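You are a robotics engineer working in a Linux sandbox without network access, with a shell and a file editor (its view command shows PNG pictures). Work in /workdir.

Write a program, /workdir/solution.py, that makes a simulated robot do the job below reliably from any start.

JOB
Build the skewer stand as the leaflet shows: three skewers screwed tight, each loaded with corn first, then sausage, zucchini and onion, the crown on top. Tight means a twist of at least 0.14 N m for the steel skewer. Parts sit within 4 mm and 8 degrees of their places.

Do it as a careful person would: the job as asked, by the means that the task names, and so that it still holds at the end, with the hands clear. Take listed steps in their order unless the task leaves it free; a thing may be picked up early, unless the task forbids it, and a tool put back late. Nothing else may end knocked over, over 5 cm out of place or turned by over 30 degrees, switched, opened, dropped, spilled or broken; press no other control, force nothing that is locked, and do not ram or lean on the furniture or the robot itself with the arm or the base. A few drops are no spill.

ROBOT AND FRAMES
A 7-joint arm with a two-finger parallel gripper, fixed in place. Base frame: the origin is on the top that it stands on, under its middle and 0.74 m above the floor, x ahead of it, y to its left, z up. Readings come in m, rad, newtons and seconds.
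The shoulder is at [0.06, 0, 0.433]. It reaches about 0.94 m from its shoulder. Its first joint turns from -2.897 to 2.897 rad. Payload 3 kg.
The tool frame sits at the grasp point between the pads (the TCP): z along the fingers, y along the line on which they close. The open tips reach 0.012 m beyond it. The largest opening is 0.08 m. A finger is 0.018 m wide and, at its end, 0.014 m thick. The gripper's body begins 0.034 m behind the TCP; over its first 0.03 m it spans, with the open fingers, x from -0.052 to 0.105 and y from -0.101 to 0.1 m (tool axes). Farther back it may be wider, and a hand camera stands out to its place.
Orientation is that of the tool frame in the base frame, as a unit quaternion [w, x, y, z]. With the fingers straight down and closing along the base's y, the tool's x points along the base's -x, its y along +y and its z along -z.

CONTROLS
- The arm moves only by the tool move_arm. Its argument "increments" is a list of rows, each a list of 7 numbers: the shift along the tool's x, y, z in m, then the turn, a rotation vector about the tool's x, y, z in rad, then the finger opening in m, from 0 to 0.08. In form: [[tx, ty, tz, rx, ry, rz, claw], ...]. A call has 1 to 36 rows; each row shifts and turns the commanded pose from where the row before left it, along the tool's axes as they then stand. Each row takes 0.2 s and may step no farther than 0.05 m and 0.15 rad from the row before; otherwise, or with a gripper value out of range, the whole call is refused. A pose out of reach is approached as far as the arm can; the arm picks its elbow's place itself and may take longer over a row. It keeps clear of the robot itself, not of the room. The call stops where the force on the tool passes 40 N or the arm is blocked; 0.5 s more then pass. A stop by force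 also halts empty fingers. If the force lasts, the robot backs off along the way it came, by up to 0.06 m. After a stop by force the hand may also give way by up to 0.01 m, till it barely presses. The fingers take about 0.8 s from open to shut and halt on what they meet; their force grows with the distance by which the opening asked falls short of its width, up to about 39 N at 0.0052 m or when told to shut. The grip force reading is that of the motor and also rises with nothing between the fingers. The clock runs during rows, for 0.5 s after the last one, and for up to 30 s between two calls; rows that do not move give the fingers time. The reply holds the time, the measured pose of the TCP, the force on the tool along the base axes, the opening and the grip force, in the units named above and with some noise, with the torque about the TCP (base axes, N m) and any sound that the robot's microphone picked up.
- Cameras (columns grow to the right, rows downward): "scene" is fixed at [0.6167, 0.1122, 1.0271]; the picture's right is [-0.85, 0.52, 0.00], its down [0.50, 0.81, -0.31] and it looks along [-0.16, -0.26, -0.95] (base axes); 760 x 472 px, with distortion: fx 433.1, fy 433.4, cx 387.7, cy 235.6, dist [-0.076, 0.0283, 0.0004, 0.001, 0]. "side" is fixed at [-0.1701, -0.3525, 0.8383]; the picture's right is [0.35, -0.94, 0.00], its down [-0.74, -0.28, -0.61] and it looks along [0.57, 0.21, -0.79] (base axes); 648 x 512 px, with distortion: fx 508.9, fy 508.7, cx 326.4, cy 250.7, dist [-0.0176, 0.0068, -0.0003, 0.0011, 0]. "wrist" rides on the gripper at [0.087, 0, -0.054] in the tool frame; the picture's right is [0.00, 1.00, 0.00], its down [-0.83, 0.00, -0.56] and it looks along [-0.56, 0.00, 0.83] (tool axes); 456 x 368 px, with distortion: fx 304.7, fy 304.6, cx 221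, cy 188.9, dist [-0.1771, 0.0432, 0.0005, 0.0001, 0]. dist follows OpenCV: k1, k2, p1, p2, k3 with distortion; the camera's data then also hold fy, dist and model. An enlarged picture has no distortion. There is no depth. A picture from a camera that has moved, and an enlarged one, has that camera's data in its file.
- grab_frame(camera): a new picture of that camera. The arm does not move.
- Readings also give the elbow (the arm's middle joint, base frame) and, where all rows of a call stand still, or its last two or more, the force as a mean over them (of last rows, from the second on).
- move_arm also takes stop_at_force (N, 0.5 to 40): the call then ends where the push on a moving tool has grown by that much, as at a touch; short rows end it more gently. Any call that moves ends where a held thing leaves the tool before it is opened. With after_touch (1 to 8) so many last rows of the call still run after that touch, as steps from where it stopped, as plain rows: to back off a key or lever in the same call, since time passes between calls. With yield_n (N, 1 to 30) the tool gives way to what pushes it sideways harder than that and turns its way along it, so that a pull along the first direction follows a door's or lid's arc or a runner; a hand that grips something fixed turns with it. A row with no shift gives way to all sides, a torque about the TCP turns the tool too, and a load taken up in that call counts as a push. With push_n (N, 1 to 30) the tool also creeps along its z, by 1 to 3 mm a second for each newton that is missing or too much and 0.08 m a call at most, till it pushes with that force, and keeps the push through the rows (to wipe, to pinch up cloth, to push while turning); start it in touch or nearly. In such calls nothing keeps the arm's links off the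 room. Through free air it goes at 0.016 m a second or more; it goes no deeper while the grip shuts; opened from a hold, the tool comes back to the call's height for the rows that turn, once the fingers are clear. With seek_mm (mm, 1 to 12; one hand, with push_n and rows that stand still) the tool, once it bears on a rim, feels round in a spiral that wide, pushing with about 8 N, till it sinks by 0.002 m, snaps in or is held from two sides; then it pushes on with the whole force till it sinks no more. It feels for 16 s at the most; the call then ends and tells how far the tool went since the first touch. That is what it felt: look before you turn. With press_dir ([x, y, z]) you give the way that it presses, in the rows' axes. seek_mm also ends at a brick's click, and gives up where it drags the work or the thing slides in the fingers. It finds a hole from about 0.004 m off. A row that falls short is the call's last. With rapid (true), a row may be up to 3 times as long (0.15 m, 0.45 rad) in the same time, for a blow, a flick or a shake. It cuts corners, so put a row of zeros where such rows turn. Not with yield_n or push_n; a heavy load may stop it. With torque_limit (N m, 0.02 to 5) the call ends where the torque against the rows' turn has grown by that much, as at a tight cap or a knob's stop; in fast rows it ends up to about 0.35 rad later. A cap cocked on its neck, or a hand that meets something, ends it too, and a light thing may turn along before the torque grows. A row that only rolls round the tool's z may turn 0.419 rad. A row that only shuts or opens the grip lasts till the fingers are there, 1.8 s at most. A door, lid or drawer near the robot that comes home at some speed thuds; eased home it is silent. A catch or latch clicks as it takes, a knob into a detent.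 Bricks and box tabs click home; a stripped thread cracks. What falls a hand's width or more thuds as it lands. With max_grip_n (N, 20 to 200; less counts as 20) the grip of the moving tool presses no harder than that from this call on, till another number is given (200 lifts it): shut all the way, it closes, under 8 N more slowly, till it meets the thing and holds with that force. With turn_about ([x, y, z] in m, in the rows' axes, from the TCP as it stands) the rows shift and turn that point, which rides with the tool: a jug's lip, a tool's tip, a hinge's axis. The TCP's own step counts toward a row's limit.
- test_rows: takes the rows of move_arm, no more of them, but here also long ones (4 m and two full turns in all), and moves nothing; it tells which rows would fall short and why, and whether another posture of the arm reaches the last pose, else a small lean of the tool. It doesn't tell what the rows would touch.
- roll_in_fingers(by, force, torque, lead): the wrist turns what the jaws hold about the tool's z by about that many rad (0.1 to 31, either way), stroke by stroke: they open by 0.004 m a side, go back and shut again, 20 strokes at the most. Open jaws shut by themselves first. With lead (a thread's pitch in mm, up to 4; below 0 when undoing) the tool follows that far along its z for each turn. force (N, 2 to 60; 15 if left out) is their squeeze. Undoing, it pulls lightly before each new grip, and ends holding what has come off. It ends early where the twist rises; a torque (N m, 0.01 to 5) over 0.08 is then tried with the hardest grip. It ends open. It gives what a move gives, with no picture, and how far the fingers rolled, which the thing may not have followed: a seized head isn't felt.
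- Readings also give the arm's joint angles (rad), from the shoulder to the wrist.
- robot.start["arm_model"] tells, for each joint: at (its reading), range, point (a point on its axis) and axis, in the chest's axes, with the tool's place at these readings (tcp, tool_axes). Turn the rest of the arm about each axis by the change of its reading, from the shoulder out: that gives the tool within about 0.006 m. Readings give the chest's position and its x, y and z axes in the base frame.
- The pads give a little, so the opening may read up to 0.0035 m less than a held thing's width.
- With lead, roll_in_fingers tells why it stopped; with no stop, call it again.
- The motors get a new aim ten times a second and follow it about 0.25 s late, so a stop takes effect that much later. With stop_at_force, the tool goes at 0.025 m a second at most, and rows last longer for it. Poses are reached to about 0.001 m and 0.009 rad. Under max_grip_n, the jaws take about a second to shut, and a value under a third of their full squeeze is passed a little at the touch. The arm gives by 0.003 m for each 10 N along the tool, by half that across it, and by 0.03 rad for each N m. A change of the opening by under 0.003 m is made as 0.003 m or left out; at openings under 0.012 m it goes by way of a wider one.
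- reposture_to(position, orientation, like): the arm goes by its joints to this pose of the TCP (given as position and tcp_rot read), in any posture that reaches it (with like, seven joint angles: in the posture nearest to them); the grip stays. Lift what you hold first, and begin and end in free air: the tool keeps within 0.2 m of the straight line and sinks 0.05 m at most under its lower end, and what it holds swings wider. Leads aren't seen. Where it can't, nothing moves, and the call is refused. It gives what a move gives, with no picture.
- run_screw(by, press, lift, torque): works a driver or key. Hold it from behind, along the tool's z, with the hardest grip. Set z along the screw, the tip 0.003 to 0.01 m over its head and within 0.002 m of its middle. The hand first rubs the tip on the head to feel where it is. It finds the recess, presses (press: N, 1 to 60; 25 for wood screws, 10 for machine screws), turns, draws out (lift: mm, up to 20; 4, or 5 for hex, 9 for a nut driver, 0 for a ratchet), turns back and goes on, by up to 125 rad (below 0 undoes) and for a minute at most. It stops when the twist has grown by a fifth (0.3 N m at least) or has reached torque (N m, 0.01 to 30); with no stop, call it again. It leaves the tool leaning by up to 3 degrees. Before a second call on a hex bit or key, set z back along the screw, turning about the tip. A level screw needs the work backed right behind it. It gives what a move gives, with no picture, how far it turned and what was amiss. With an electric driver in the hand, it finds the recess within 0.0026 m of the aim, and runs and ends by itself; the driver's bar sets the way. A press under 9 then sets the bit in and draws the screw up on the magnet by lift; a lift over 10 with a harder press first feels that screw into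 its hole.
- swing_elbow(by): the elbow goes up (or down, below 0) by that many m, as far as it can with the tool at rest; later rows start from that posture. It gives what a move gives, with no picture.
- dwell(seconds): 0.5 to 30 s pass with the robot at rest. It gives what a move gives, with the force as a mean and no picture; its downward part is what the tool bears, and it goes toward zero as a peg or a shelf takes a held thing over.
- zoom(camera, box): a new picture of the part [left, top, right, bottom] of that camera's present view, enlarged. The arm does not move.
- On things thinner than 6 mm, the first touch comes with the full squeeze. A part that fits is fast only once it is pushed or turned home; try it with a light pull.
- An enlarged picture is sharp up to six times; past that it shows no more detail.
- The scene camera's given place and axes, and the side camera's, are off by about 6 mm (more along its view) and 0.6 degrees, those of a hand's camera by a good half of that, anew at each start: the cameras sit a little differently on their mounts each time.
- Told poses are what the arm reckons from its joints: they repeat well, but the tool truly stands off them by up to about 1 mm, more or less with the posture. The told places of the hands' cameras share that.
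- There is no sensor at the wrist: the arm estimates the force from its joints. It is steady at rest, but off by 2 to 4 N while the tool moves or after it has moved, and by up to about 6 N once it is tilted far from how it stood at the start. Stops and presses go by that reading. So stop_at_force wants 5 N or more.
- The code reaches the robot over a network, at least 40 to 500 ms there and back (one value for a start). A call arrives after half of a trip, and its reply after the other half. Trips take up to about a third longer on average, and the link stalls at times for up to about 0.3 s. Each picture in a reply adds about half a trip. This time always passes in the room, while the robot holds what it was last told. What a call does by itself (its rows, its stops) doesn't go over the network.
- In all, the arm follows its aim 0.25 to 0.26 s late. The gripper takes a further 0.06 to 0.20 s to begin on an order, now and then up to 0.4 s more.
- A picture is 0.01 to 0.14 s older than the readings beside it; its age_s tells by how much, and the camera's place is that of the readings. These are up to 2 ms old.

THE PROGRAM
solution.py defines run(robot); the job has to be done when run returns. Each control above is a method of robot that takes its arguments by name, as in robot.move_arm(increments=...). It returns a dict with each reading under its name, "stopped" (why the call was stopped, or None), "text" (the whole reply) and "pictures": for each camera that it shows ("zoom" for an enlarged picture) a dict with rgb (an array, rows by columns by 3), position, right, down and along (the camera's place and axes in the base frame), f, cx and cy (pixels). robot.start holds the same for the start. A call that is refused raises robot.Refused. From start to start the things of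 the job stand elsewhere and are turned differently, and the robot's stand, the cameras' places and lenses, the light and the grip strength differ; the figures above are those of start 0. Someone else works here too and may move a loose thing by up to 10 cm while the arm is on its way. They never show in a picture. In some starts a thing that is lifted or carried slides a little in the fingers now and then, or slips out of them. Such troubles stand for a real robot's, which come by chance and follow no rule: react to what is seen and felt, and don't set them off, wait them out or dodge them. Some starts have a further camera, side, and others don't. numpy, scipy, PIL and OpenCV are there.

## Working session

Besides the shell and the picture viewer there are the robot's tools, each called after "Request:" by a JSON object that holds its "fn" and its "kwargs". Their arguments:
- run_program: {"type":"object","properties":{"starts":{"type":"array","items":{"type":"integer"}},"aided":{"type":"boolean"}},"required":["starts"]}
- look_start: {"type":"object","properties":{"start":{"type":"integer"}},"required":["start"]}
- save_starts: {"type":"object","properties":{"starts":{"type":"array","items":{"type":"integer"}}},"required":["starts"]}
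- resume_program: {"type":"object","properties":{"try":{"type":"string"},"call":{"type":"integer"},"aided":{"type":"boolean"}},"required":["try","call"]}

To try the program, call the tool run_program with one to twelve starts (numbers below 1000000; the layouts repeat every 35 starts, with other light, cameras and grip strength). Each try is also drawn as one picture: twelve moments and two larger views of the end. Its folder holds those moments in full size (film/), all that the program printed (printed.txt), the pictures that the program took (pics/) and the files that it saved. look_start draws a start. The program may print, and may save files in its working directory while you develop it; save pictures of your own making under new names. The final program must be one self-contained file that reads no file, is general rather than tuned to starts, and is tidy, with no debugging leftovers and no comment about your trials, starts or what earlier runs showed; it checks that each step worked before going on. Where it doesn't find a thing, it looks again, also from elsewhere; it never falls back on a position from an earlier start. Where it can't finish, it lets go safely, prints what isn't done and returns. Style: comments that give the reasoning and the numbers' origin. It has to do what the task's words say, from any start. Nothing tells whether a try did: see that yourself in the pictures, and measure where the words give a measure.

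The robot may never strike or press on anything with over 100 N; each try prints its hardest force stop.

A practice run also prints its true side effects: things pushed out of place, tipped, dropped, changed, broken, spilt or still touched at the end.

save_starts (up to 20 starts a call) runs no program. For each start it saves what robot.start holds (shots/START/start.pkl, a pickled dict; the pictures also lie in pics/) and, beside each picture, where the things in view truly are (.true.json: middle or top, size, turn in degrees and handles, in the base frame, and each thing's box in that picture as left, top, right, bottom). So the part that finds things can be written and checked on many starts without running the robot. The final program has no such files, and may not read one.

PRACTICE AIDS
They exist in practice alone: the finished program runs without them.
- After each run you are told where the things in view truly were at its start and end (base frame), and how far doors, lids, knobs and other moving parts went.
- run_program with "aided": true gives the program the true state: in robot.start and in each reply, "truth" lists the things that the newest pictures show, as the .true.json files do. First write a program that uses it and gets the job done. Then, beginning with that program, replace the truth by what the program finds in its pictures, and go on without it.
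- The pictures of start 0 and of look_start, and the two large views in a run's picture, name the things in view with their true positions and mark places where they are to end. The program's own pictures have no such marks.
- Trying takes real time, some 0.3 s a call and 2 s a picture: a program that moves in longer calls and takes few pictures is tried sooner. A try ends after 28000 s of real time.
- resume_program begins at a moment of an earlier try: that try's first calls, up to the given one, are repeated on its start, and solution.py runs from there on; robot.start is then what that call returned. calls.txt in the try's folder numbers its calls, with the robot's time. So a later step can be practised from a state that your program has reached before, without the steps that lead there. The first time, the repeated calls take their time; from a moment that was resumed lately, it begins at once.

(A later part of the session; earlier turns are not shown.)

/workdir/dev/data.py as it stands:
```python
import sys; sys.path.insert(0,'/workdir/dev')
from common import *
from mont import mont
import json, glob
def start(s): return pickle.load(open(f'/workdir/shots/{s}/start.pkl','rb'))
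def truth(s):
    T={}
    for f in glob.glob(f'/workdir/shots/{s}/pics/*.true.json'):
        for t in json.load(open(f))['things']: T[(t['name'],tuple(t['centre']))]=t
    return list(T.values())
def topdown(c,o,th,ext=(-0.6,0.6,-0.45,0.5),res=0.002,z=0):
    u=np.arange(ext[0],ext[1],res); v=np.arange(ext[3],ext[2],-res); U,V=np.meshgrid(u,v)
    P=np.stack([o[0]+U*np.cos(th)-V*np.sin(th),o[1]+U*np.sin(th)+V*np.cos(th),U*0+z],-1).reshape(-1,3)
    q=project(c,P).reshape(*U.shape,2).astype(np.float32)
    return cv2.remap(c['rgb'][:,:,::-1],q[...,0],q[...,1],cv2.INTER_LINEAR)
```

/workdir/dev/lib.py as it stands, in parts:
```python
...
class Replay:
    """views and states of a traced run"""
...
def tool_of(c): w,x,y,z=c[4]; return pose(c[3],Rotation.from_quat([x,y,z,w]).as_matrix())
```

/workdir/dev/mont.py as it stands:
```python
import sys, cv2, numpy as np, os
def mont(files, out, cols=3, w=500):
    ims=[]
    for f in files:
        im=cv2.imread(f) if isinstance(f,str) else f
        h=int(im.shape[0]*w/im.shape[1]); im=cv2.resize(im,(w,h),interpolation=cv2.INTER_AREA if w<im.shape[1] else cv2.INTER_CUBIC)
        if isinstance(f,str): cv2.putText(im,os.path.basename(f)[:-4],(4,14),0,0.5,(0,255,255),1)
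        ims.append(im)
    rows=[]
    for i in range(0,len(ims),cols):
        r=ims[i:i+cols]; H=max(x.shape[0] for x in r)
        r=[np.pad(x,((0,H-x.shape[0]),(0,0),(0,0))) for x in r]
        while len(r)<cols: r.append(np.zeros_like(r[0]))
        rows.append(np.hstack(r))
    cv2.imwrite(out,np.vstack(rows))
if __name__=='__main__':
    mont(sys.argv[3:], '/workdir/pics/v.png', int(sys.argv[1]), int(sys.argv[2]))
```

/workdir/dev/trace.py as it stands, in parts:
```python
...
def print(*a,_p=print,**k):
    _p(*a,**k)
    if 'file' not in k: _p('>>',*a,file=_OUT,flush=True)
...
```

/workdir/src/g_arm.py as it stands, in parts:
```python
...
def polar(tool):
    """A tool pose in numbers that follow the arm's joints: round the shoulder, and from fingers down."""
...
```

```bash
cd /workdir/dev; export OMP_NUM_THREADS=1; head -70 ../runs/074_start163/trace.txt | cut -c1-220; cat > t1.py <<'E'
from lib import *
R=Replay('074_start163')
for c in R.calls[20:110]:
    if c[2] in('grab_frame','test_rows'): continue
    T=tool_of(c); p=polar(T)
    print(c[0],round(c[1],1),c[2],np.round(c[3],4),'tw %.2f'%p.twist,np.round(c[5],2),np.round(c[6],1),np.round(c[7],2),round(c[8],4),(c[9] or '')[:50])
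E
python3 t1.py
```

```text
61/115 surveyed; seat [-4.3  1.5  2.4] pan [ 0.2696 -0.3421] true-est [-0.4 -0.6  0. ] tilt 0 {'skewer': [1.0, 1.0, 1.0], 'corn': [1.0, 1.0, 1.0], 'sausage': [1.0, 1.0, 1.0], 'zucchini': [1.0, 1.0, 1.0, 0.2], 'onion': [1
>> draw [0.0001 0.03   0.    ] 0.03
64/131   ! stopped in row 8: the force on the tool passed its limit at 40 N (the readings are from after the stop) z 0.0262 F [0.9, -2.0, 0.3]
>> Try 1 to make room round the pan failed: stopped in row 8: the force on the tool passed its limit at 40 N (the readings are from after the stop); the commanded pose is now the measured one
74/145   follow_pan [0.  0.1] -0.01 deg true-est [-0.4 -0.6  0. ] tilt 0
>> draw [0.0001 0.03   0.    ] 0.03
77/160   ! stopped in row 8: the force on the tool passed its limit at 40 N (the readings are from after the stop) z 0.0266 F [0.9, -3.2, -0.1]
>> Try 2 to make room round the pan failed: stopped in row 8: the force on the tool passed its limit at 40 N (the readings are from after the stop); the commanded pose is now the measured one
87/174   follow_pan [ 0.1 -0.1] 0.02 deg true-est [-0.6 -0.5  0. ] tilt 0
>> draw [0.0001 0.03   0.    ] 0.03
90/189   ! stopped in row 8: touch z 0.0264 F [0.6, -0.6, 1.9]
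>> Try 3 to make room round the pan failed: stopped in row 8: the force on the tool changed by as much as was asked; the commanded pose now lies on the row's line, as far along as the tool got
100/203   follow_pan [ 0.  -0.1] -0.03 deg true-est [-0.6 -0.4  0. ] tilt 0
>> draw [0.0001 0.03   0.    ] 0.03
105/220   ! stopped in row 1: touch z 0.0266 F [2.3, 8.6, 6.9]
>> Try 4 to make room round the pan failed: stopped in row 1: the force on the tool changed by as much as was asked; the commanded pose now lies on the row's line, as far along as the tool got
133/260   follow_pan [  1.3 -24.8] 2.65 deg true-est [-0.5 -0.6  0. ] tilt 0
>> draw [0.0001 0.03   0.    ] 0.03
138/278   ! stopped in row 1: touch z 0.0263 F [1.0, 9.0, 7.2]
>> Try 5 to make room round the pan failed: stopped in row 1: the force on the tool changed by as much as was asked; the commanded pose now lies on the row's line, as far along as the tool got
149/295   follow_pan [ 4.5 -9.8] 5.86 deg true-est [-0.9  0.2  0. ] tilt 0
149/295 SCREW_ON 0
154/305   locate 2 skewer True [ 0.118 -0.377  0.   ] tilt 0 true-est [-0.2  0.5  0. ] tilt 0
154/305   plan gap 30 lean 0.00 r 0.38 twist 104 q3 0.04
161/316   held o 0.0056 ref-est [-0.1 -0.1 -0. ] now-ref [0.  0.1 0. ] 0.0 deg s0.92 true-est [ 0.3  0.5 -0.3] tilt 0
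165/322   ! stopped in row 7: touch z 0.1608 F [0.2, -0.3, 2.1]
165/322   sink off [-0.  -0.1] -> [-0.2 -0.3] z 0.0253
167/324   held o 0.0056 ref-est [-0.1 -0.1 -0. ] now-ref [-0.   0.2 -0. ] 0.0 deg s0.92 true-est [-0.1  0.3  0.1] tilt 0
172/332   ! stopped in row 13: touch z 0.1527 F [-0.2, -1.6, -2.8]
172/332   sink off [ 0.3 -0.6] -> [-0.5  0.2] z 0.0172
193/417   skewer [(0.092, -99.0, 0)]
193/417 TIGHTEN 0
201/428   follow_pan [0.3 0.7] 2.64 deg true-est [-0.3 -0.1  0. ] tilt 0
208/449   twist 0.22 0.028
212/456   twist 0.24 0.028
216/463   twist 0.19 0.028
220/470   twist 0.21 0.028
224/476   twist 0.31 0.028
228/482   twist 0.25 0.028
237/497   follow_pan [-0.8  0.9] -0.63 deg true-est [-0.6  0.   0. ] tilt 0
237/497   skewer [(0.092, -120.0, 0)]
237/497 SCREW_ON 1
242/505   locate 2 skewer True [ 0.064 -0.368  0.   ] tilt 0 true-est [-0.3  0.4  0. ] tilt 0
242/505   plan gap 30 lean 0.15 r 0.37 twist 157 q3 -0.07
249/516   held o 0.0056 ref-est [-0.7  0.1  0.1] now-ref [-0.1 -0.1  0. ] 0.0 deg s0.98 true-est [-0.7  1.5  0.5] tilt 0
253/523   ! stopped in row 13: touch z 0.1529 F [-0.1, -3.0, -1.4]
253/523   sink off [-0.  -0.2] -> [ 0.2 -0.9] z 0.0173
267/615   skewer [(0.092, -147.0, 0)]
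267/615 TIGHTEN 1
275/627   follow_pan [ 0.3 -0.4] 0.46 deg true-est [-0.1  0.2  0. ] tilt 0
282/649   twist 0.26 0.028
286/656   twist 0.22 0.0283
290/662   twist 0.25 0.028
294/669   twist 0.37 0.028
298/675   twist 0.32 0.0283
302/681   twist 0.27 0.0283
311/696   follow_pan [0.8 0.1] 0.30 deg true-est [-0.9  0.   0. ] tilt 0
311/696   skewer [(0.092, -167.0, 0)]
311/696 SCREW_ON 2
316/704   locate 2 skewer True [-0.013 -0.241  0.   ] tilt 0 true-est [250.  -58.9  14. ] tilt 0
316/704   plan gap 30 lean 0.45 r 0.25 twist 2 q3 -0.43
323/718   held o 0.0056 ref-est [-0.2 -0.4 -0.1] now-ref [0.2 0.  0.1] 0.0 deg s0.94 true-est [-27.6 -67.4 -19.6] tilt 0
327/726   ! stopped in row 15: touch z 0.1531 F [-0.3, -0.9, 2.2]
327/726   sink off [ 0.  -0.2] -> [-0.4  0.5] z 0.0171
348/842   skewer []
348/842 TIGHTEN 2
356/854   follow_pan [0.3 0.2] -0.22 deg true-est [-0.2 -0.   0. ] tilt 0
363/875   twist 0.26 0.028
367/881   twist 0.10 0.0283
371/888   twist 0.32 0.0283
21 24.7 move_arm [0.0597 0.3497 0.4795] tw -0.01 [ 1.52 -0.43  0.04  2.34  0.01  1.56 -0.01] [ 1.3 -0.9 -0.3] [ 0.22  0.15 -0.08] 0.0801 
23 33.8 move_arm [ 0.2724 -0.3383  0.2124] tw -1.00 [ 0.07  0.07 -1.04  2.73  0.16  0.38  0.89] [ 1.2 -1.3  0. ] [0.22 0.26 0.01] 0.0801 
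24 35.2 move_arm [ 0.2693 -0.3389  0.2098] tw -1.00 [ 0.05  0.08 -1.03  2.73  0.19  0.37  0.86] [ 1.6 -1.6  0.3] [0.19 0.22 0.01] 0.0801 
26 36.7 move_arm [ 0.2693 -0.3389  0.2098] tw -1.00 [ 0.06  0.08 -1.03  2.73  0.19  0.37  0.87] [ 1.4 -1.5  0.2] [0.17 0.2  0.03] 0.0801 
27 40.3 move_arm [ 0.2692 -0.3386  0.21  ] tw 0.30 [-0.12  0.06 -0.87  2.73  0.14  0.37 -0.4 ] [ 0.5 -1.6  0.1] [ 0.17 -0.02 -0.05] 0.0801 
28 41.7 move_arm [ 0.2692 -0.3386  0.21  ] tw 0.30 [-0.12  0.06 -0.87  2.73  0.14  0.37 -0.4 ] [ 0.4 -1.6  0. ] [ 0.17 -0.02 -0.01] 0.0801 
30 43.2 move_arm [ 0.2692 -0.3385  0.21  ] tw 0.31 [-0.12  0.06 -0.87  2.74  0.12  0.37 -0.39] [ 0.4 -1.4  0.3] [ 0.16 -0.01 -0.06] 0.0801 
31 46.9 move_arm [ 0.2702 -0.3387  0.2101] tw 1.60 [-0.25  0.06 -0.74  2.73  0.1   0.38 -1.67] [-0.6 -1.  -0.7] [ 0.11 -0.21 -0.02] 0.0801 
32 48.3 move_arm [ 0.2692 -0.3395  0.21  ] tw 1.60 [-0.25  0.06 -0.74  2.73  0.11  0.38 -1.68] [-0.2 -0.9 -0.6] [ 0.07 -0.13  0.  ] 0.0801 
34 49.7 move_arm [ 0.2692 -0.338   0.2102] tw 1.60 [-0.25  0.05 -0.74  2.74  0.11  0.36 -1.68] [-0.5 -1.4 -1.3] [ 0.14 -0.08 -0.01] 0.0801 
35 53.4 move_arm [ 0.2689 -0.3392  0.2101] tw 2.91 [-0.35  0.05 -0.65  2.73  0.07  0.37 -2.95] [ 0.6 -1.2 -0.7] [ 0.14 -0.01  0.04] 0.0801 
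36 54.8 move_arm [ 0.2694 -0.3384  0.2103] tw 2.90 [-0.35  0.05 -0.65  2.74  0.08  0.36 -2.95] [ 0.4 -1.9 -0.7] [ 0.18  0.   -0.08] 0.0801 
38 56.2 move_arm [ 0.2701 -0.3388  0.2097] tw 2.90 [-0.35  0.05 -0.64  2.73  0.09  0.38 -2.96] [ 1.6 -2.4 -0.3] [ 0.18  0.24 -0.09] 0.0801 
39 69.2 move_arm [-0.0341 -0.3165  0.2396] tw 0.00 [-0.88  0.05 -0.97  2.56  0.04  1.1  -0.04] [ 0.8 -2.6 -0.6] [ 0.09  0.16 -0.03] 0.0801 
41 77.9 move_arm [ 0.5878 -0.4296  0.2428] tw 3.14 [-0.96  0.55  0.27  1.93 -0.32  0.38 -2.92] [-0.7 -2.   0.1] [ 0.23  0.02 -0.03] 0.0801 
42 79.1 move_arm [ 0.5876 -0.4297  0.2428] tw 3.14 [-0.96  0.55  0.27  1.93 -0.32  0.38 -2.92] [-0.7 -2.   0.2] [ 0.25  0.01 -0.02] 0.0801 
44 85.2 move_arm [-0.0091 -0.3249  0.2425] tw 3.15 [-1.68 -0.25 -0.11  2.94 -0.07  0.45 -3.1 ] [ 0.4 -2.9 -0.7] [0.36 0.04 0.01] 0.0801 
46 88.9 move_arm [ 0.2693 -0.3428  0.2095] tw 2.90 [-1.2   0.05  0.17  2.72 -0.03  0.37 -2.88] [-0.8 -2.8  0.6] [ 0.15 -0.1  -0.01] 0.0801 
47 90.7 move_arm [ 0.2698 -0.3419  0.1002] tw 2.90 [-1.15  0.44  0.05  2.64 -0.33  0.08 -2.65] [-0.1 -2.   0.9] [ 0.08  0.1  -0.16] 0.0801 
49 92.8 move_arm [ 0.2689 -0.3412  0.2098] tw 2.90 [-1.35  0.04  0.32  2.73 -0.04  0.36 -2.87] [ 0.3 -1.3 -0.7] [ 0.12  0.05 -0.1 ] 0.0801 
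50 96.4 move_arm [ 0.2701 -0.3423  0.2104] tw 1.60 [-1.25  0.05  0.22  2.72 -0.03  0.38 -1.58] [-0.1 -2.5 -0.1] [ 0.22 -0.06 -0.11] 0.0801 
51 98.2 move_arm [ 0.2693 -0.3417  0.0996] tw 1.60 [-1.12  0.44  0.04  2.64 -0.26  0.07 -1.41] [ 0.4 -1.8  0.3] [0.08 0.   0.02] 0.0801 
53 100.3 move_arm [ 0.2695 -0.3418  0.2105] tw 1.59 [-1.29  0.04  0.26  2.73 -0.02  0.36 -1.58] [ 0.  -3.2 -1.7] [ 0.22 -0.01 -0.15] 0.0801 
54 104.0 move_arm [ 0.2697 -0.3423  0.2099] tw 0.30 [-1.18  0.05  0.16  2.72 -0.03  0.37 -0.28] [ 0.1 -1.6 -1. ] [ 0.04 -0.08 -0.16] 0.0801 
55 105.8 move_arm [ 0.2692 -0.3419  0.0992] tw 0.30 [-1.12  0.44  0.04  2.64 -0.27  0.07 -0.09] [ 1.  -3.4  1.5] [ 0.26  0.08 -0.1 ] 0.0801 
57 107.8 move_arm [ 0.2708 -0.3421  0.2105] tw 0.30 [-1.26  0.05  0.24  2.72 -0.04  0.37 -0.27] [-0.6 -1.  -1.1] [ 0.07 -0.11 -0.07] 0.0801 
58 111.5 move_arm [ 0.2694 -0.3425  0.2101] tw -1.00 [-1.16  0.05  0.14  2.72 -0.03  0.38  1.02] [ 0.7 -1.4 -1.8] [ 0.16  0.03 -0.04] 0.0801 
59 113.3 move_arm [ 0.2693 -0.3415  0.0998] tw -1.00 [-1.12  0.44  0.04  2.64 -0.26  0.06  1.2 ] [ 0.8 -2.6 -0.1] [ 0.32  0.23 -0.05] 0.0801 
61 115.4 move_arm [ 0.2691 -0.3421  0.21  ] tw -0.99 [-1.28  0.05  0.25  2.72 -0.02  0.37  1.  ] [ 0.8 -2.  -1.7] [ 0.19  0.06 -0.12] 0.0801 
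63 122.4 move_arm [ 0.3083 -0.3244  0.2101] tw -1.12 [-1.21  0.06  0.28  2.7  -0.06  0.38  1.16] [-1.8 -3.1  0.2] [ 0.28 -0.33 -0.03] 0.0199 
64 131.0 move_arm [ 0.3066 -0.3233  0.0262] tw -1.12 [-0.95  0.7  -0.03  2.51 -0.27 -0.07  1.33] [ 0.9 -2.   0.3] [ 0.28  0.16 -0.15] 0.0199 stopped in row 8: the force on the tool passed its
65 133.2 move_arm [ 0.307  -0.3238  0.2103] tw -1.11 [-1.14  0.06  0.22  2.7  -0.03  0.38  1.14] [ 0.1 -2.5 -2.6] [ 0.3  -0.05 -0.18] 0.0199 
67 135.7 move_arm [ 0.2703 -0.342   0.2103] tw -1.00 [-1.19  0.05  0.16  2.72 -0.02  0.38  1.02] [ 1.3 -0.7 -0.3] [ 0.05  0.15 -0.09] 0.0199 
68 137.1 move_arm [ 0.269  -0.3423  0.2091] tw -0.99 [-1.19  0.05  0.16  2.72 -0.02  0.37  1.01] [ 1.1 -0.6  0.9] [ 0.11  0.14 -0.04] 0.0199 
70 138.6 move_arm [ 0.2698 -0.343   0.2101] tw -0.99 [-1.19  0.05  0.16  2.72 -0.02  0.38  1.01] [ 1.  -0.6 -0.1] [ 0.12  0.13 -0.04] 0.0199 
71 142.2 move_arm [ 0.2699 -0.3419  0.2102] tw 0.29 [-1.21  0.04  0.18  2.73 -0.01  0.37 -0.28] [ 0.7 -1.4 -0.2] [ 0.14  0.15 -0.08] 0.0199 
72 143.6 move_arm [ 0.2693 -0.3417  0.2103] tw 0.30 [-1.2   0.04  0.18  2.73 -0.04  0.37 -0.28] [ 0.7 -2.2 -0.1] [ 0.14  0.12 -0.07] 0.0199 
74 145.1 move_arm [ 0.2701 -0.3421  0.2101] tw 0.30 [-1.2   0.05  0.18  2.72 -0.01  0.38 -0.29] [ 0.2 -1.7  0.6] [ 0.09  0.06 -0.05] 0.0199 
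76 151.0 move_arm [ 0.3063 -0.3236  0.2101] tw 0.19 [-1.14  0.06  0.22  2.7  -0.03  0.38 -0.18] [-1.  -3.8 -0.3] [ 0.34 -0.05 -0.03] 0.0199 
77 159.6 move_arm [ 0.3072 -0.3241  0.0266] tw 0.19 [-0.94  0.7  -0.05  2.51 -0.36 -0.07  0.11] [ 0.9 -3.2 -0.1] [ 0.34  0.17 -0.01] 0.0199 stopped in row 8: the force on the tool passed its
78 161.8 move_arm [ 0.3074 -0.3236  0.2102] tw 0.19 [-1.23  0.06  0.3   2.71 -0.06  0.37 -0.14] [ 0.1 -2.4 -1.9] [ 0.32  0.05 -0.1 ] 0.0199 
80 164.3 move_arm [ 0.2696 -0.3422  0.2098] tw 0.30 [-1.28  0.05  0.25  2.72 -0.02  0.37 -0.29] [ 0.9 -1.7 -0.2] [ 0.29  0.15 -0.16] 0.0199 
81 165.7 move_arm [ 0.2697 -0.3422  0.2097] tw 0.30 [-1.28  0.05  0.25  2.72 -0.02  0.37 -0.28] [ 1.  -1.8 -0.3] [ 0.29  0.14 -0.13] 0.0199 
83 167.1 move_arm [ 0.2698 -0.3421  0.2097] tw 0.30 [-1.27  0.05  0.25  2.73 -0.04  0.37 -0.27] [ 0.7 -1.8  0.3] [ 0.28  0.06 -0.17] 0.0199 
84 170.8 move_arm [ 0.2694 -0.342   0.2099] tw -1.00 [-1.17  0.05  0.14  2.72 -0.02  0.38  1.02] [-0.1 -1.8 -0.1] [ 0.11 -0.01 -0.03] 0.0199 
85 172.2 move_arm [ 0.2702 -0.3421  0.2103] tw -1.00 [-1.17  0.04  0.15  2.73 -0.01  0.37  1.  ] [-0.1 -0.7 -0.3] [-0.04 -0.02  0.02] 0.0199 
87 174.0 move_arm [ 0.2692 -0.342   0.2103] tw -1.00 [-1.17  0.04  0.14  2.73 -0.03  0.37  1.02] [ 0.5 -1.4 -0.8] [ 0.04  0.04 -0.04] 0.0199 
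89 179.8 move_arm [ 0.3076 -0.3232  0.2102] tw -1.11 [-1.1   0.06  0.18  2.7  -0.03  0.38  1.13] [-0.5 -2.9  0.8] [ 0.16 -0.06 -0.11] 0.0199 
90 188.6 move_arm [ 0.3084 -0.3242  0.0264] tw -1.12 [-0.94  0.7  -0.03  2.51 -0.26 -0.08  1.33] [ 0.6 -0.6  1.9] [ 0.11  0.05 -0.03] 0.0199 stopped in row 8: the force on the tool changed by
91 190.8 move_arm [ 0.3065 -0.3239  0.2106] tw -1.12 [-1.14  0.06  0.22  2.71 -0.02  0.37  1.13] [-0.6 -2.3 -1. ] [ 0.19  0.05 -0.23] 0.0199 
93 193.3 move_arm [ 0.2699 -0.342   0.2095] tw -1.00 [-1.19  0.05  0.16  2.72 -0.02  0.38  1.02] [ 1.5 -0.2  0.3] [ 0.11  0.22 -0.21] 0.0199 
94 194.7 move_arm [ 0.2699 -0.342   0.2095] tw -1.00 [-1.19  0.05  0.16  2.73 -0.01  0.36  1.01] [ 1.3 -0.4  0.2] [ 0.12  0.16 -0.22] 0.0199 
96 196.1 move_arm [ 0.2693 -0.3428  0.2104] tw -1.00 [-1.19  0.04  0.16  2.72 -0.01  0.37  1.  ] [ 1.6 -0.2 -0.4] [ 0.1   0.2  -0.25] 0.0199 
97 199.8 move_arm [ 0.2702 -0.3421  0.2102] tw 0.29 [-1.2   0.05  0.18  2.72 -0.03  0.38 -0.27] [ 1.6 -2.1  0.2] [ 0.22  0.18 -0.1 ] 0.0199 
98 201.2 move_arm [ 0.2702 -0.3422  0.2102] tw 0.30 [-1.2   0.05  0.18  2.73 -0.03  0.37 -0.28] [ 1.6 -1.4 -0.6] [ 0.12  0.19 -0.09] 0.0199 
100 202.7 move_arm [ 0.2692 -0.3416  0.21  ] tw 0.30 [-1.21  0.04  0.18  2.73 -0.01  0.37 -0.3 ] [ 2.3 -1.6 -0.8] [ 0.19  0.31 -0.11] 0.0199 
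102 208.4 move_arm [ 0.3077 -0.3238  0.2089] tw 0.19 [-1.14  0.06  0.21  2.7  -0.05  0.37 -0.15] [-2.5 -1.1  1. ] [-0.12 -0.33 -0.03] 0.0199 
103 216.9 move_arm [ 0.3068 -0.3235  0.0258] tw 0.19 [-0.95  0.7  -0.03  2.51 -0.3  -0.07  0.05] [-0.3 -2.1  1.1] [ 0.04  0.15 -0.01] 0.0203 
104 218.1 move_arm [ 0.3074 -0.3238  0.0269] tw 0.19 [-0.95  0.7  -0.03  2.51 -0.3  -0.07  0.06] [ 1.5 -1.7  2.7] [ 0.05  0.17 -0.12] 0.0053 
105 219.5 move_arm [ 0.3075 -0.3174  0.0266] tw 0.18 [-0.94  0.7  -0.03  2.52 -0.3  -0.07  0.06] [2.3 8.6 6.9] [ 0.27  0.2  -0.26] 0.0053 stopped in row 1: the force on the tool changed by
106 221.2 move_arm [ 0.3074 -0.3174  0.0265] tw 0.18 [-0.94  0.7  -0.03  2.52 -0.3  -0.07  0.06] [ 1.1 -2.3  0. ] [ 0.22  0.16 -0.26] 0.0175 
107 223.4 move_arm [ 0.3076 -0.2971  0.2092] tw 0.15 [-1.15  0.02  0.28  2.77 -0.01  0.35 -0.15] [ 1.  -1.9 -1.4] [ 0.1   0.15 -0.06] 0.0175 
109 225.8 move_arm [ 0.2693 -0.3126  0.2098] tw 0.30 [-1.2  -0.01  0.22  2.8  -0.    0.36 -0.29] [ 0.9 -1.7  0.8] [ 0.14  0.23 -0.1 ] 0.0175 
110 227.2 move_arm [ 0.2698 -0.3116  0.2098] tw 0.30 [-1.2  -0.01  0.22  2.8   0.01  0.34 -0.31] [ 0.5 -2.7  0.6] [ 0.21  0.23 -0.09] 0.0175 
```

View /workdir/runs/074_start163/film.png

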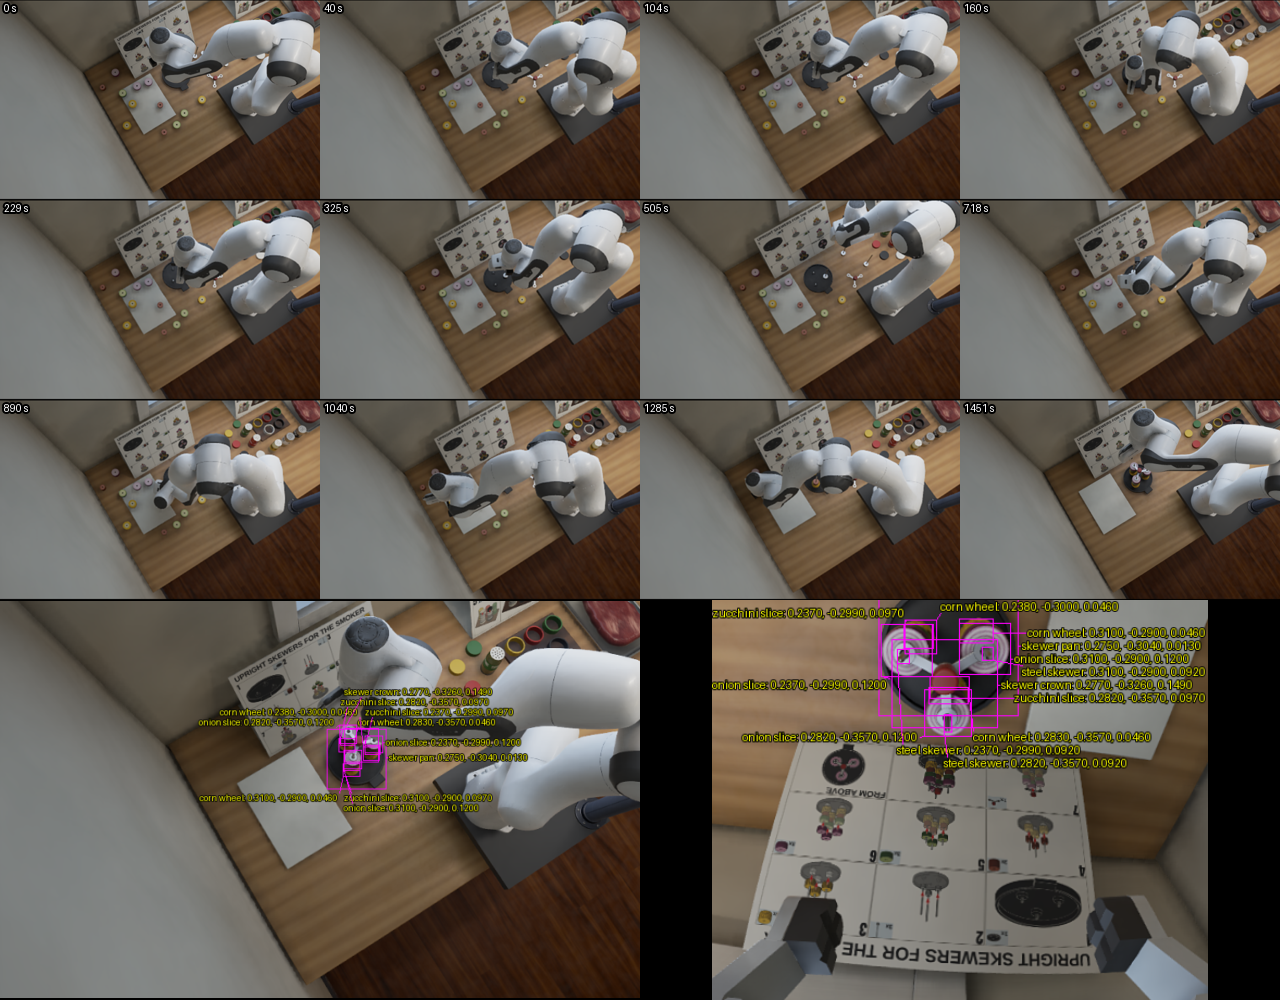

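```bash
cd /workdir; grep -l "^>> draw\|draw " runs/*/trace.txt | tail -30; for f in $(grep -l "draw \[" runs/07*/trace.txt runs/06*/trace.txt); do echo == $f; grep -A3 "draw \[" $f | cut -c1-170 | head -12; done 2>/dev/null | tail -80
```

```text
runs/059_start93/trace.txt
runs/070_start123/trace.txt
runs/071_start128/trace.txt
runs/073_start158/trace.txt
runs/074_start163/trace.txt
== runs/070_start123/trace.txt
>> draw [-0.0212  0.0212  0.    ] 0.03
71/118   elbow -0.40 -> -0.40 q3 -1.57 [0. 0. 0.]
75/123   elbow -0.67 -> -0.67 q3 -1.62 [0. 0. 0.]
78/126   follow_pan [-1.7 -8. ] -4.20 deg true-est [1.1 3.1 0. ] tilt 0
== runs/071_start128/trace.txt
>> draw [0.0001 0.03   0.    ] 0.03
89/158   follow_pan [  3.6 -11.7] 9.27 deg true-est [ 0.5 -0.   0. ] tilt 0
89/158 SCREW_ON 0
94/170   locate 2 skewer True [ 0.118 -0.377  0.   ] tilt 0 true-est [0.5 0.3 0. ] tilt 0
== runs/073_start158/trace.txt
>> draw [-0.0213  0.0212  0.    ] 0.03
60/110   ! stopped in row 8: touch z 0.0266 F [-1.1, 1.9, 0.3]
>> Try 1 to make room round the pan failed: stopped in row 8: the force on the tool changed by as much as was asked; the commanded pose now lies on the row's line, as far
70/122   follow_pan [ 0.3 -0.1] 0.03 deg true-est [-0.3  0.2  0. ] tilt 0
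>> draw [-0.0213  0.0212  0.    ] 0.03
94/169   follow_pan [ 7.2 -7.9] 8.38 deg true-est [ 0.5 -0.1  0. ] tilt 0
94/169 SCREW_ON 0
99/177   locate 2 skewer True [ 0.148 -0.449  0.   ] tilt 0 true-est [ 1.2 -0.4  0. ] tilt 0
== runs/074_start163/trace.txt
>> draw [0.0001 0.03   0.    ] 0.03
64/131   ! stopped in row 8: the force on the tool passed its limit at 40 N (the readings are from after the stop) z 0.0262 F [0.9, -2.0, 0.3]
>> Try 1 to make room round the pan failed: stopped in row 8: the force on the tool passed its limit at 40 N (the readings are from after the stop); the commanded pose is
74/145   follow_pan [0.  0.1] -0.01 deg true-est [-0.4 -0.6  0. ] tilt 0
>> draw [0.0001 0.03   0.    ] 0.03
77/160   ! stopped in row 8: the force on the tool passed its limit at 40 N (the readings are from after the stop) z 0.0266 F [0.9, -3.2, -0.1]
>> Try 2 to make room round the pan failed: stopped in row 8: the force on the tool passed its limit at 40 N (the readings are from after the stop); the commanded pose is
87/174   follow_pan [ 0.1 -0.1] 0.02 deg true-est [-0.6 -0.5  0. ] tilt 0
>> draw [0.0001 0.03   0.    ] 0.03
90/189   ! stopped in row 8: touch z 0.0264 F [0.6, -0.6, 1.9]
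>> Try 3 to make room round the pan failed: stopped in row 8: the force on the tool changed by as much as was asked; the commanded pose now lies on the row's line, as far
100/203   follow_pan [ 0.  -0.1] -0.03 deg true-est [-0.6 -0.4  0. ] tilt 0
```

```bash
cd /workdir; cat dev/brief.sh; dev/brief.sh '074*' | cut -c1-200; cat dev/trace.py
```

```text
#!/bin/bash
# the unusual lines of a run's traces
for d in /workdir/runs/$1; do echo "== $(basename $d) $(tail -1 $d/trace.txt) pecks: $(awk '/SCREW_ON|LOAD/{if(n>1)printf "%s:%d ",k,n; n=0;k=$2$3} /sink off/{n++} END{if(n>1)printf "%s:%d",k,n}' $d/trace.txt)"
grep -B${2:-0} -A${3:-0} ">>\|left the tool\|blocked\|limit at\|in_place False\|crack" $d/trace.txt | cut -c1-175; done
== 074_start153 525/987 END real 888 cpu 41 pecks: 
>> The stand is built.
== 074_start160 574/1000 END real 917 cpu 44 pecks: LOADsausage:2 
141/252   ! stopped in row 6: the held thing left the tool z 0.2049 F [-1.6, 0.6, -1.2]
>> Try 1 to screw on skewer 2 failed: stopped in row 6: the held thing left the tool; the commanded pose is now the measured one
--
>> The stand is built.
== 074_start161 557/912 END real 897 cpu 42 pecks: SCREW_ON0:2 SCREW_ON1:2 SCREW_ON2:2 
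>> Try 1 to put corn on skewer 1 failed: the corn does not look as it should
--
>> The stand is built.
== 074_start162 574/983 END real 902 cpu 45 pecks: SCREW_ON1:2 
>> Try 1 to put zucchini on skewer 1 failed: the zucchini does not look as it should
--
>> The stand is built.
== 074_start163 699/1451 END real 1258 cpu 71 pecks: SCREW_ON0:2 
>> draw [0.0001 0.03   0.    ] 0.03
64/131   ! stopped in row 8: the force on the tool passed its limit at 40 N (the readings are from after the stop) z 0.0262 F [0.9, -2.0, 0.3]
>> Try 1 to make room round the pan failed: stopped in row 8: the force on the tool passed its limit at 40 N (the readings are from after the stop); the commanded pose is now 
--
>> draw [0.0001 0.03   0.    ] 0.03
77/160   ! stopped in row 8: the force on the tool passed its limit at 40 N (the readings are from after the stop) z 0.0266 F [0.9, -3.2, -0.1]
>> Try 2 to make room round the pan failed: stopped in row 8: the force on the tool passed its limit at 40 N (the readings are from after the stop); the commanded pose is now 
--
>> draw [0.0001 0.03   0.    ] 0.03
--
>> Try 3 to make room round the pan failed: stopped in row 8: the force on the tool changed by as much as was asked; the commanded pose now lies on the row's line, as far alon
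--
>> draw [0.0001 0.03   0.    ] 0.03
--
>> Try 4 to make room round the pan failed: stopped in row 1: the force on the tool changed by as much as was asked; the commanded pose now lies on the row's line, as far alon
--
>> draw [0.0001 0.03   0.    ] 0.03
--
>> Try 5 to make room round the pan failed: stopped in row 1: the force on the tool changed by as much as was asked; the commanded pose now lies on the row's line, as far alon
--
435/994   ! stopped in row 4: the held thing left the tool z 0.1192 F [2.1, -1.7, -1.0]
>> Try 1 to put corn on skewer 2 failed: stopped in row 4: the held thing left the tool; the commanded pose is now the measured one
--
>> The stand is built.
== 074_start164 685/1497 END real 1352 cpu 127 pecks: LOADzucchini:2 LOADonion:2 LOADonion:2 
>> Try 1 to put corn on skewer 2 failed: the corn does not look as it should
--
348/827   ! stopped in row 5: the held thing left the tool z 0.1442 F [-1.6, -0.6, -0.1]
>> Try 1 to put corn on skewer 3 failed: stopped in row 5: the held thing left the tool; the commanded pose is now the measured one
--
>> Try 1 to put sausage on skewer 2 failed: the sausage lies where the hand meets something
--
>> pull sausage None
--
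548/1206   ! stopped in row 6: the held thing left the tool z 0.1787 F [-0.7, 2.3, 1.0]
>> Try 1 to put onion on skewer 1 failed: stopped in row 6: the held thing left the tool; the commanded pose is now the measured one
--
>> pull onion [-0.0866  0.0246  0.    ]
--
573/1276   ! stopped in row 3: the force on the tool passed its limit at 40 N (the readings are from after the stop) z 0.0314 F [0.9, -0.3, -0.4]
>> Try 2 to put onion on skewer 1 failed: stopped in row 3: the force on the tool passed its limit at 40 N (the readings are from after the stop); the commanded pose is now th
--
>> pull onion [-0.0858  0.0271  0.    ]
--
>> pull onion [-0.0299  0.0021  0.    ]
--
>> The stand is built.
== 074_start165 565/1167 END real 1059 cpu 59 pecks: SCREW_ON1:2 LOADzucchini:2 
>> pull zucchini [-0.0599 -0.004   0.    ]
--
>> The stand is built.
== 074_start166 777/1505 END real 1345 cpu 72 pecks: LOADcorn:2 LOADcorn:3 LOADzucchini:8 LOADzucchini:2 LOADcrown:3
398/785   ! stopped in row 5: the held thing left the tool z 0.1407 F [-2.2, 1.8, 0.0]
>> Try 1 to put sausage on skewer 3 failed: stopped in row 5: the held thing left the tool; the commanded pose is now the measured one
--
>> pull zucchini [0.031  0.0845 0.    ]
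--
>> Try 1 to put the crown on failed: the crown does not look as it should
--
>> Try 2 to put the crown on failed: the crown does not look as it should
--
>> Try 3 to put the crown on failed: the crown does not look as it should
--
>> The stand is built.
== 074_start167 555/922 END real 884 cpu 44 pecks: 
>> The stand is built.
== 074_start168 525/950 END real 865 cpu 44 pecks: 
>> The stand is built.
== 074_start169 639/1152 END real 1149 cpu 74 pecks: SCREW_ON0:3 SCREW_ON2:3 LOADcorn:2 LOADsausage:3 LOADonion:3 
>> Try 1 to put sausage on skewer 2 failed: the sausage does not look as it should
--
>> Try 1 to put onion on skewer 2 failed: the onion cannot be approached
--
>> pull onion [0.0101 0.0894 0.    ]
--
>> The stand is built.
== 074_start170 610/1144 END real 1056 cpu 56 pecks: SCREW_ON2:3 LOADzucchini:2 LOADonion:2 
>> Try 1 to put sausage on skewer 2 failed: the sausage does not look as it should
--
>> pull onion [0.0394 0.0809 0.    ]
--
>> The stand is built.
# dev only: prints what the job does, and the truth beside it when aided
import time as _time, traceback as _tb, pickle
np.set_printoptions(precision=4,suppress=True,linewidth=200)
_KIND={'corn wheel':'corn','sausage slice':'sausage','zucchini slice':'zucchini','onion slice':'onion','steel skewer':'skewer','skewer crown':'crown','skewer pan':'pan'}
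class _Spy:
    def __init__(s,r): s.r=r; s.start=r.start; s.Refused=r.Refused; s.n=0; s.t=0; s.truth=r.start.get('truth')
    def __getattr__(s,name):
        f=getattr(s.r,name)
        def g(**k):
            s.n+=1
            try: o=f(**k)
            except s.Refused as e:
                _FULL.append((name,k,str(e))); raise
            s.t=o.get('time',s.t); _FULL.append((name,k,_lean(o)))
            if o.get('truth'): s.truth=o['truth']
            _CALLS.append((s.n,s.t,name,*[o.get(k) for k in ('position','tcp_rot','joint angles','wrist_force','wrist_torque','opening','stopped','truth')]))
            heard=[l for l in o['text'].split('\n') if l.startswith('heard')]
            if o.get('stopped') or heard: _say(s,'  !',(o.get('stopped') or '').split(';')[0].replace('the force on the tool changed by as much as was asked','touch')[:150],*heard,'z',o['position'][2],'F',o['wrist_force'])
            return o
        return g
_OUT=open('trace.txt','w'); _CALLS=[]; _FULL=[]
def _lean(o): return {k:({c:{a:b for a,b in p.items() if a!='rgb'} for c,p in v.items()} if k=='pictures' else v) for k,v in o.items() if k!='truth'}
def _say(r,*a): print('%d/%.0f'%(r.n,r.t),*a,file=_OUT,flush=True)
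def print(*a,_p=print,**k):
    _p(*a,**k)
    if 'file' not in k: _p('>>',*a,file=_OUT,flush=True)
def _near(r,kind,p):
    c=[t for t in (r.truth or []) if _KIND.get(t['name'])==kind]
    if not c: return ''
    t=min(c,key=lambda t:np.linalg.norm(np.array(t['centre'])-p)); return 'true-est %s tilt %s'%(((np.array(t['centre'])-p)*1e3).round(1),t['tilt'])
def _mid(kind,P): return place(P,(0.0105,0,0.017) if kind=='crown' else (0,0,(FOODS[kind].height if kind in FOODS else 0.156)/2))
def _wrap(cls,name,after,before=None):
    f=getattr(cls,name)
    def g(self,*a,**k):
        if before: before(self,*a,**k)
        o=f(self,*a,**k)
        if after: after(self,o,*a,**k)
        return o
    setattr(cls,name,g)
_VIEWS=[]
_ri=Room.__init__
def _rinit(s,corner,leaflet,board): _ri(s,corner,leaflet,board); s.frames=(leaflet,board)
Room.__init__=_rinit
def _looked(s,v): (_VIEWS.append((s.robot.n,v.opening,dict(position=v.told[:3,3],right=v.told[:3,0],down=v.told[:3,1],along=v.told[:3,2]))),_keep(s))
_wrap(Scout,'look',_looked)
def _state(s):
    L=s.layout
    return dict(error=s.camera.error,wood=s.camera.wood,seat=s.camera.seat,room=(L.room.corner,*L.room.frames),pan=L.pan,order=L.order,stacks=[list(x) for x in L.stacks],loose=[(p.kind,p.pose,p.belief) for p in L.loose],held=s.held and (s.held.kind,s.held.pose,s.in_sight))
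_STATES={}
def _keep(s):
    if s.layout: _STATES[s.robot.n]=_state(s)
def _surveyed(s,o):
    _say(s.robot,'surveyed; seat',(s.camera.error[:3,3]*1e3).round(1),'pan',s.layout.pan[:2,3],_near(s.robot,'pan',place(s.layout.pan,(0.0117,0,0.013))),{k:[round(float(p.belief),1) for p in s.layout.loose if p.kind==k] for k in NEEDED})
_wrap(Scout,'survey',_surveyed)
_wrap(Scout,'locate',lambda s,o,part,views:(len(views)>1 or not o) and _say(s.robot,'  locate',len(views),part.kind,o,part.spot.round(3),'tilt %.0f'%np.degrees(tilt(part.pose)),_near(s.robot,part.kind,_mid(part.kind,part.pose))))
_wrap(Handler,'close_in',lambda s,p,part,*a:_say(s.robot,'  plan gap %.0f lean %.2f r %.2f twist %.0f q3 %.2f'%(p.gap*1e3,np.pi-tilt(p.path[0]),apart(part.spot,SHOULDER),np.degrees(polar(p.path[0])[3]),s.arm.reading['joint angles'][2])))
def _cg(s,view):
    _keep(s); P=view.tool@s.held.pose; now=s.measure_held(view,s.in_sight,0.002); d=inverse(s.in_sight)@now.pose
    _say(s.robot,'  held o',s.arm.reading['opening'],'ref-est',((s.in_sight-s.held.pose)[:3,3]*1e3).round(1),'now-ref',((now.pose-s.in_sight)[:3,3]*1e3).round(1),'%.1f deg s%.2f'%(np.degrees(np.linalg.norm(rotation_vector(d))),now.support),_near(s.robot,s.held.kind,_mid(s.held.kind,P)))
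_wrap(Handler,'check_grip',None,_cg)
_wrap(Scout,'locate_pan',lambda s,o,v:apart(s._pan[:3,3],s.layout.pan[:3,3])>0.0006 and _say(s.robot,'  pan moved',((s.layout.pan-s._pan)[:2,3]*1e3).round(1),'%.2f deg'%np.degrees(rotation_vector(s.layout.pan@inverse(s._pan))[2])),lambda s,v:setattr(s,'_pan',s.layout.pan))
_wrap(Scout,'follow_pan',lambda s,o,**k:_say(s.robot,'  follow_pan',((s.layout.pan-s._pan0)[:2,3]*1e3).round(1),'%.2f deg'%np.degrees(rotation_vector(s.layout.pan@inverse(s._pan0))[2]),_near(s.robot,'pan',place(s.layout.pan,(0.0117,0,0.013)))),lambda s,**k:setattr(s,'_pan0',s.layout.pan))
def _st(a,o,point,target): a._aim=(point,target); a._off=(place(a.tool,point)-target)[:2]
_wrap(Arm,'steer',_st)
_wrap(Arm,'sink',lambda a,o,*x,**k:k and hasattr(a,'_off') and _say(a.robot,'  sink off',(a._off*1e3).round(1),'->',((place(a.tool,a._aim[0])-a._aim[1])[:2]*1e3).round(1),'z %.4f'%place(a.tool,a._aim[0])[2]))
_wrap(Arm,'swing_to',None,lambda a,g:a.robot.n>40 and _say(a.robot,'  reposture from',np.round(a.reading['joint angles'],2)))
for _n in ('screw_on','tighten','load','set_down'):
    _wrap(Builder,_n,None,lambda s,*a,_n=_n:(_keep(s),_say(s.robot,_n.upper(),*a)))
def _tr(s,index,*a): _say(s.robot,'  skewer',[(t['centre'][2],t['yaw'],t['tilt']) for t in (s.robot.truth or []) if t['name']=='steel skewer' and apart(t['centre'],s.layout.stud(index)[:3,3])<0.02])
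_wrap(Builder,'screw_on',lambda s,o,i:_tr(s,i)); _wrap(Builder,'tighten',lambda s,o,i:(_tr(s,i),))
_wrap(Builder,'wrench',lambda s,o,*a:_say(s.robot,'  twist %.2f'%o,_CALLS[-4][8]))
_wrap(Scout,'in_place',lambda s,o,part:_say(s.robot,'  in_place',o,'looks',sum(v[0]>s._n0 for v in _VIEWS),_near(s.robot,part.kind,_mid(part.kind,part.pose))),lambda s,p:setattr(s,'_n0',s.robot.n))
def _sw(a):
    out=unit(Posture(a.tool[None]).wrist[0]-SHOULDER); left,e=unit(np.cross(UP,out)),a.reading['elbow']-SHOULDER
    return np.arctan2(e@left,e@np.cross(out,left))
_wrap(Arm,'lift_elbow',lambda a,o:abs(a._s[0])>0.2 and _say(a.robot,'  elbow %.2f -> %.2f q3 %.2f'%(a._s[0],_sw(a),a.reading['joint angles'][2]),((a.tool-a._s[1])[:3,3]*1e3).round(1)),lambda a:setattr(a,'_s',(_sw(a),a.tool)))
_wrap(Planner,'best_pull',lambda s,o,part,like:print('pull',part.kind,o))
_wrap(Planner,'plan_draw',lambda s,o,like:o and print('draw',o[0].work,o[0].gap))
_run=run
def run(robot):
    spy=_Spy(robot); t0=_time.time()
    try: _run(spy)
    except Exception: print(_tb.format_exc())
    finally:
        _say(spy,'END real %.0f cpu %.0f'%(_time.time()-t0,_time.process_time())); pickle.dump((_STATES,_VIEWS,_CALLS),open('states.pkl','wb')); pickle.dump((_lean(robot.start),_FULL),open('full.pkl','wb'))
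_wrap(Scout,'examine',lambda s,o,kind,m:_say(s.robot,'  examine',kind,m.round(3),o and (o.spot.round(3),'tilt %.0f'%np.degrees(tilt(o.pose)),_near(s.robot,kind,_mid(kind,o.pose)))))
_FALLEN=[]
def _fell(s,f): _FALLEN.append((_state(s),f.kind,f.pose)); pickle.dump(_FALLEN,open('fallen.pkl','wb'))
_wrap(Handler,'stand_up',None,_fell)
_wrap(Handler,'reach_down',lambda s,p,plans,what:'fallen' in what and _say(s.robot,'  pick up gap %.0f lean %.2f later %.2f'%(p.gap*1e3,np.pi-tilt(p.path[0]),np.pi-tilt(p.work))))
```

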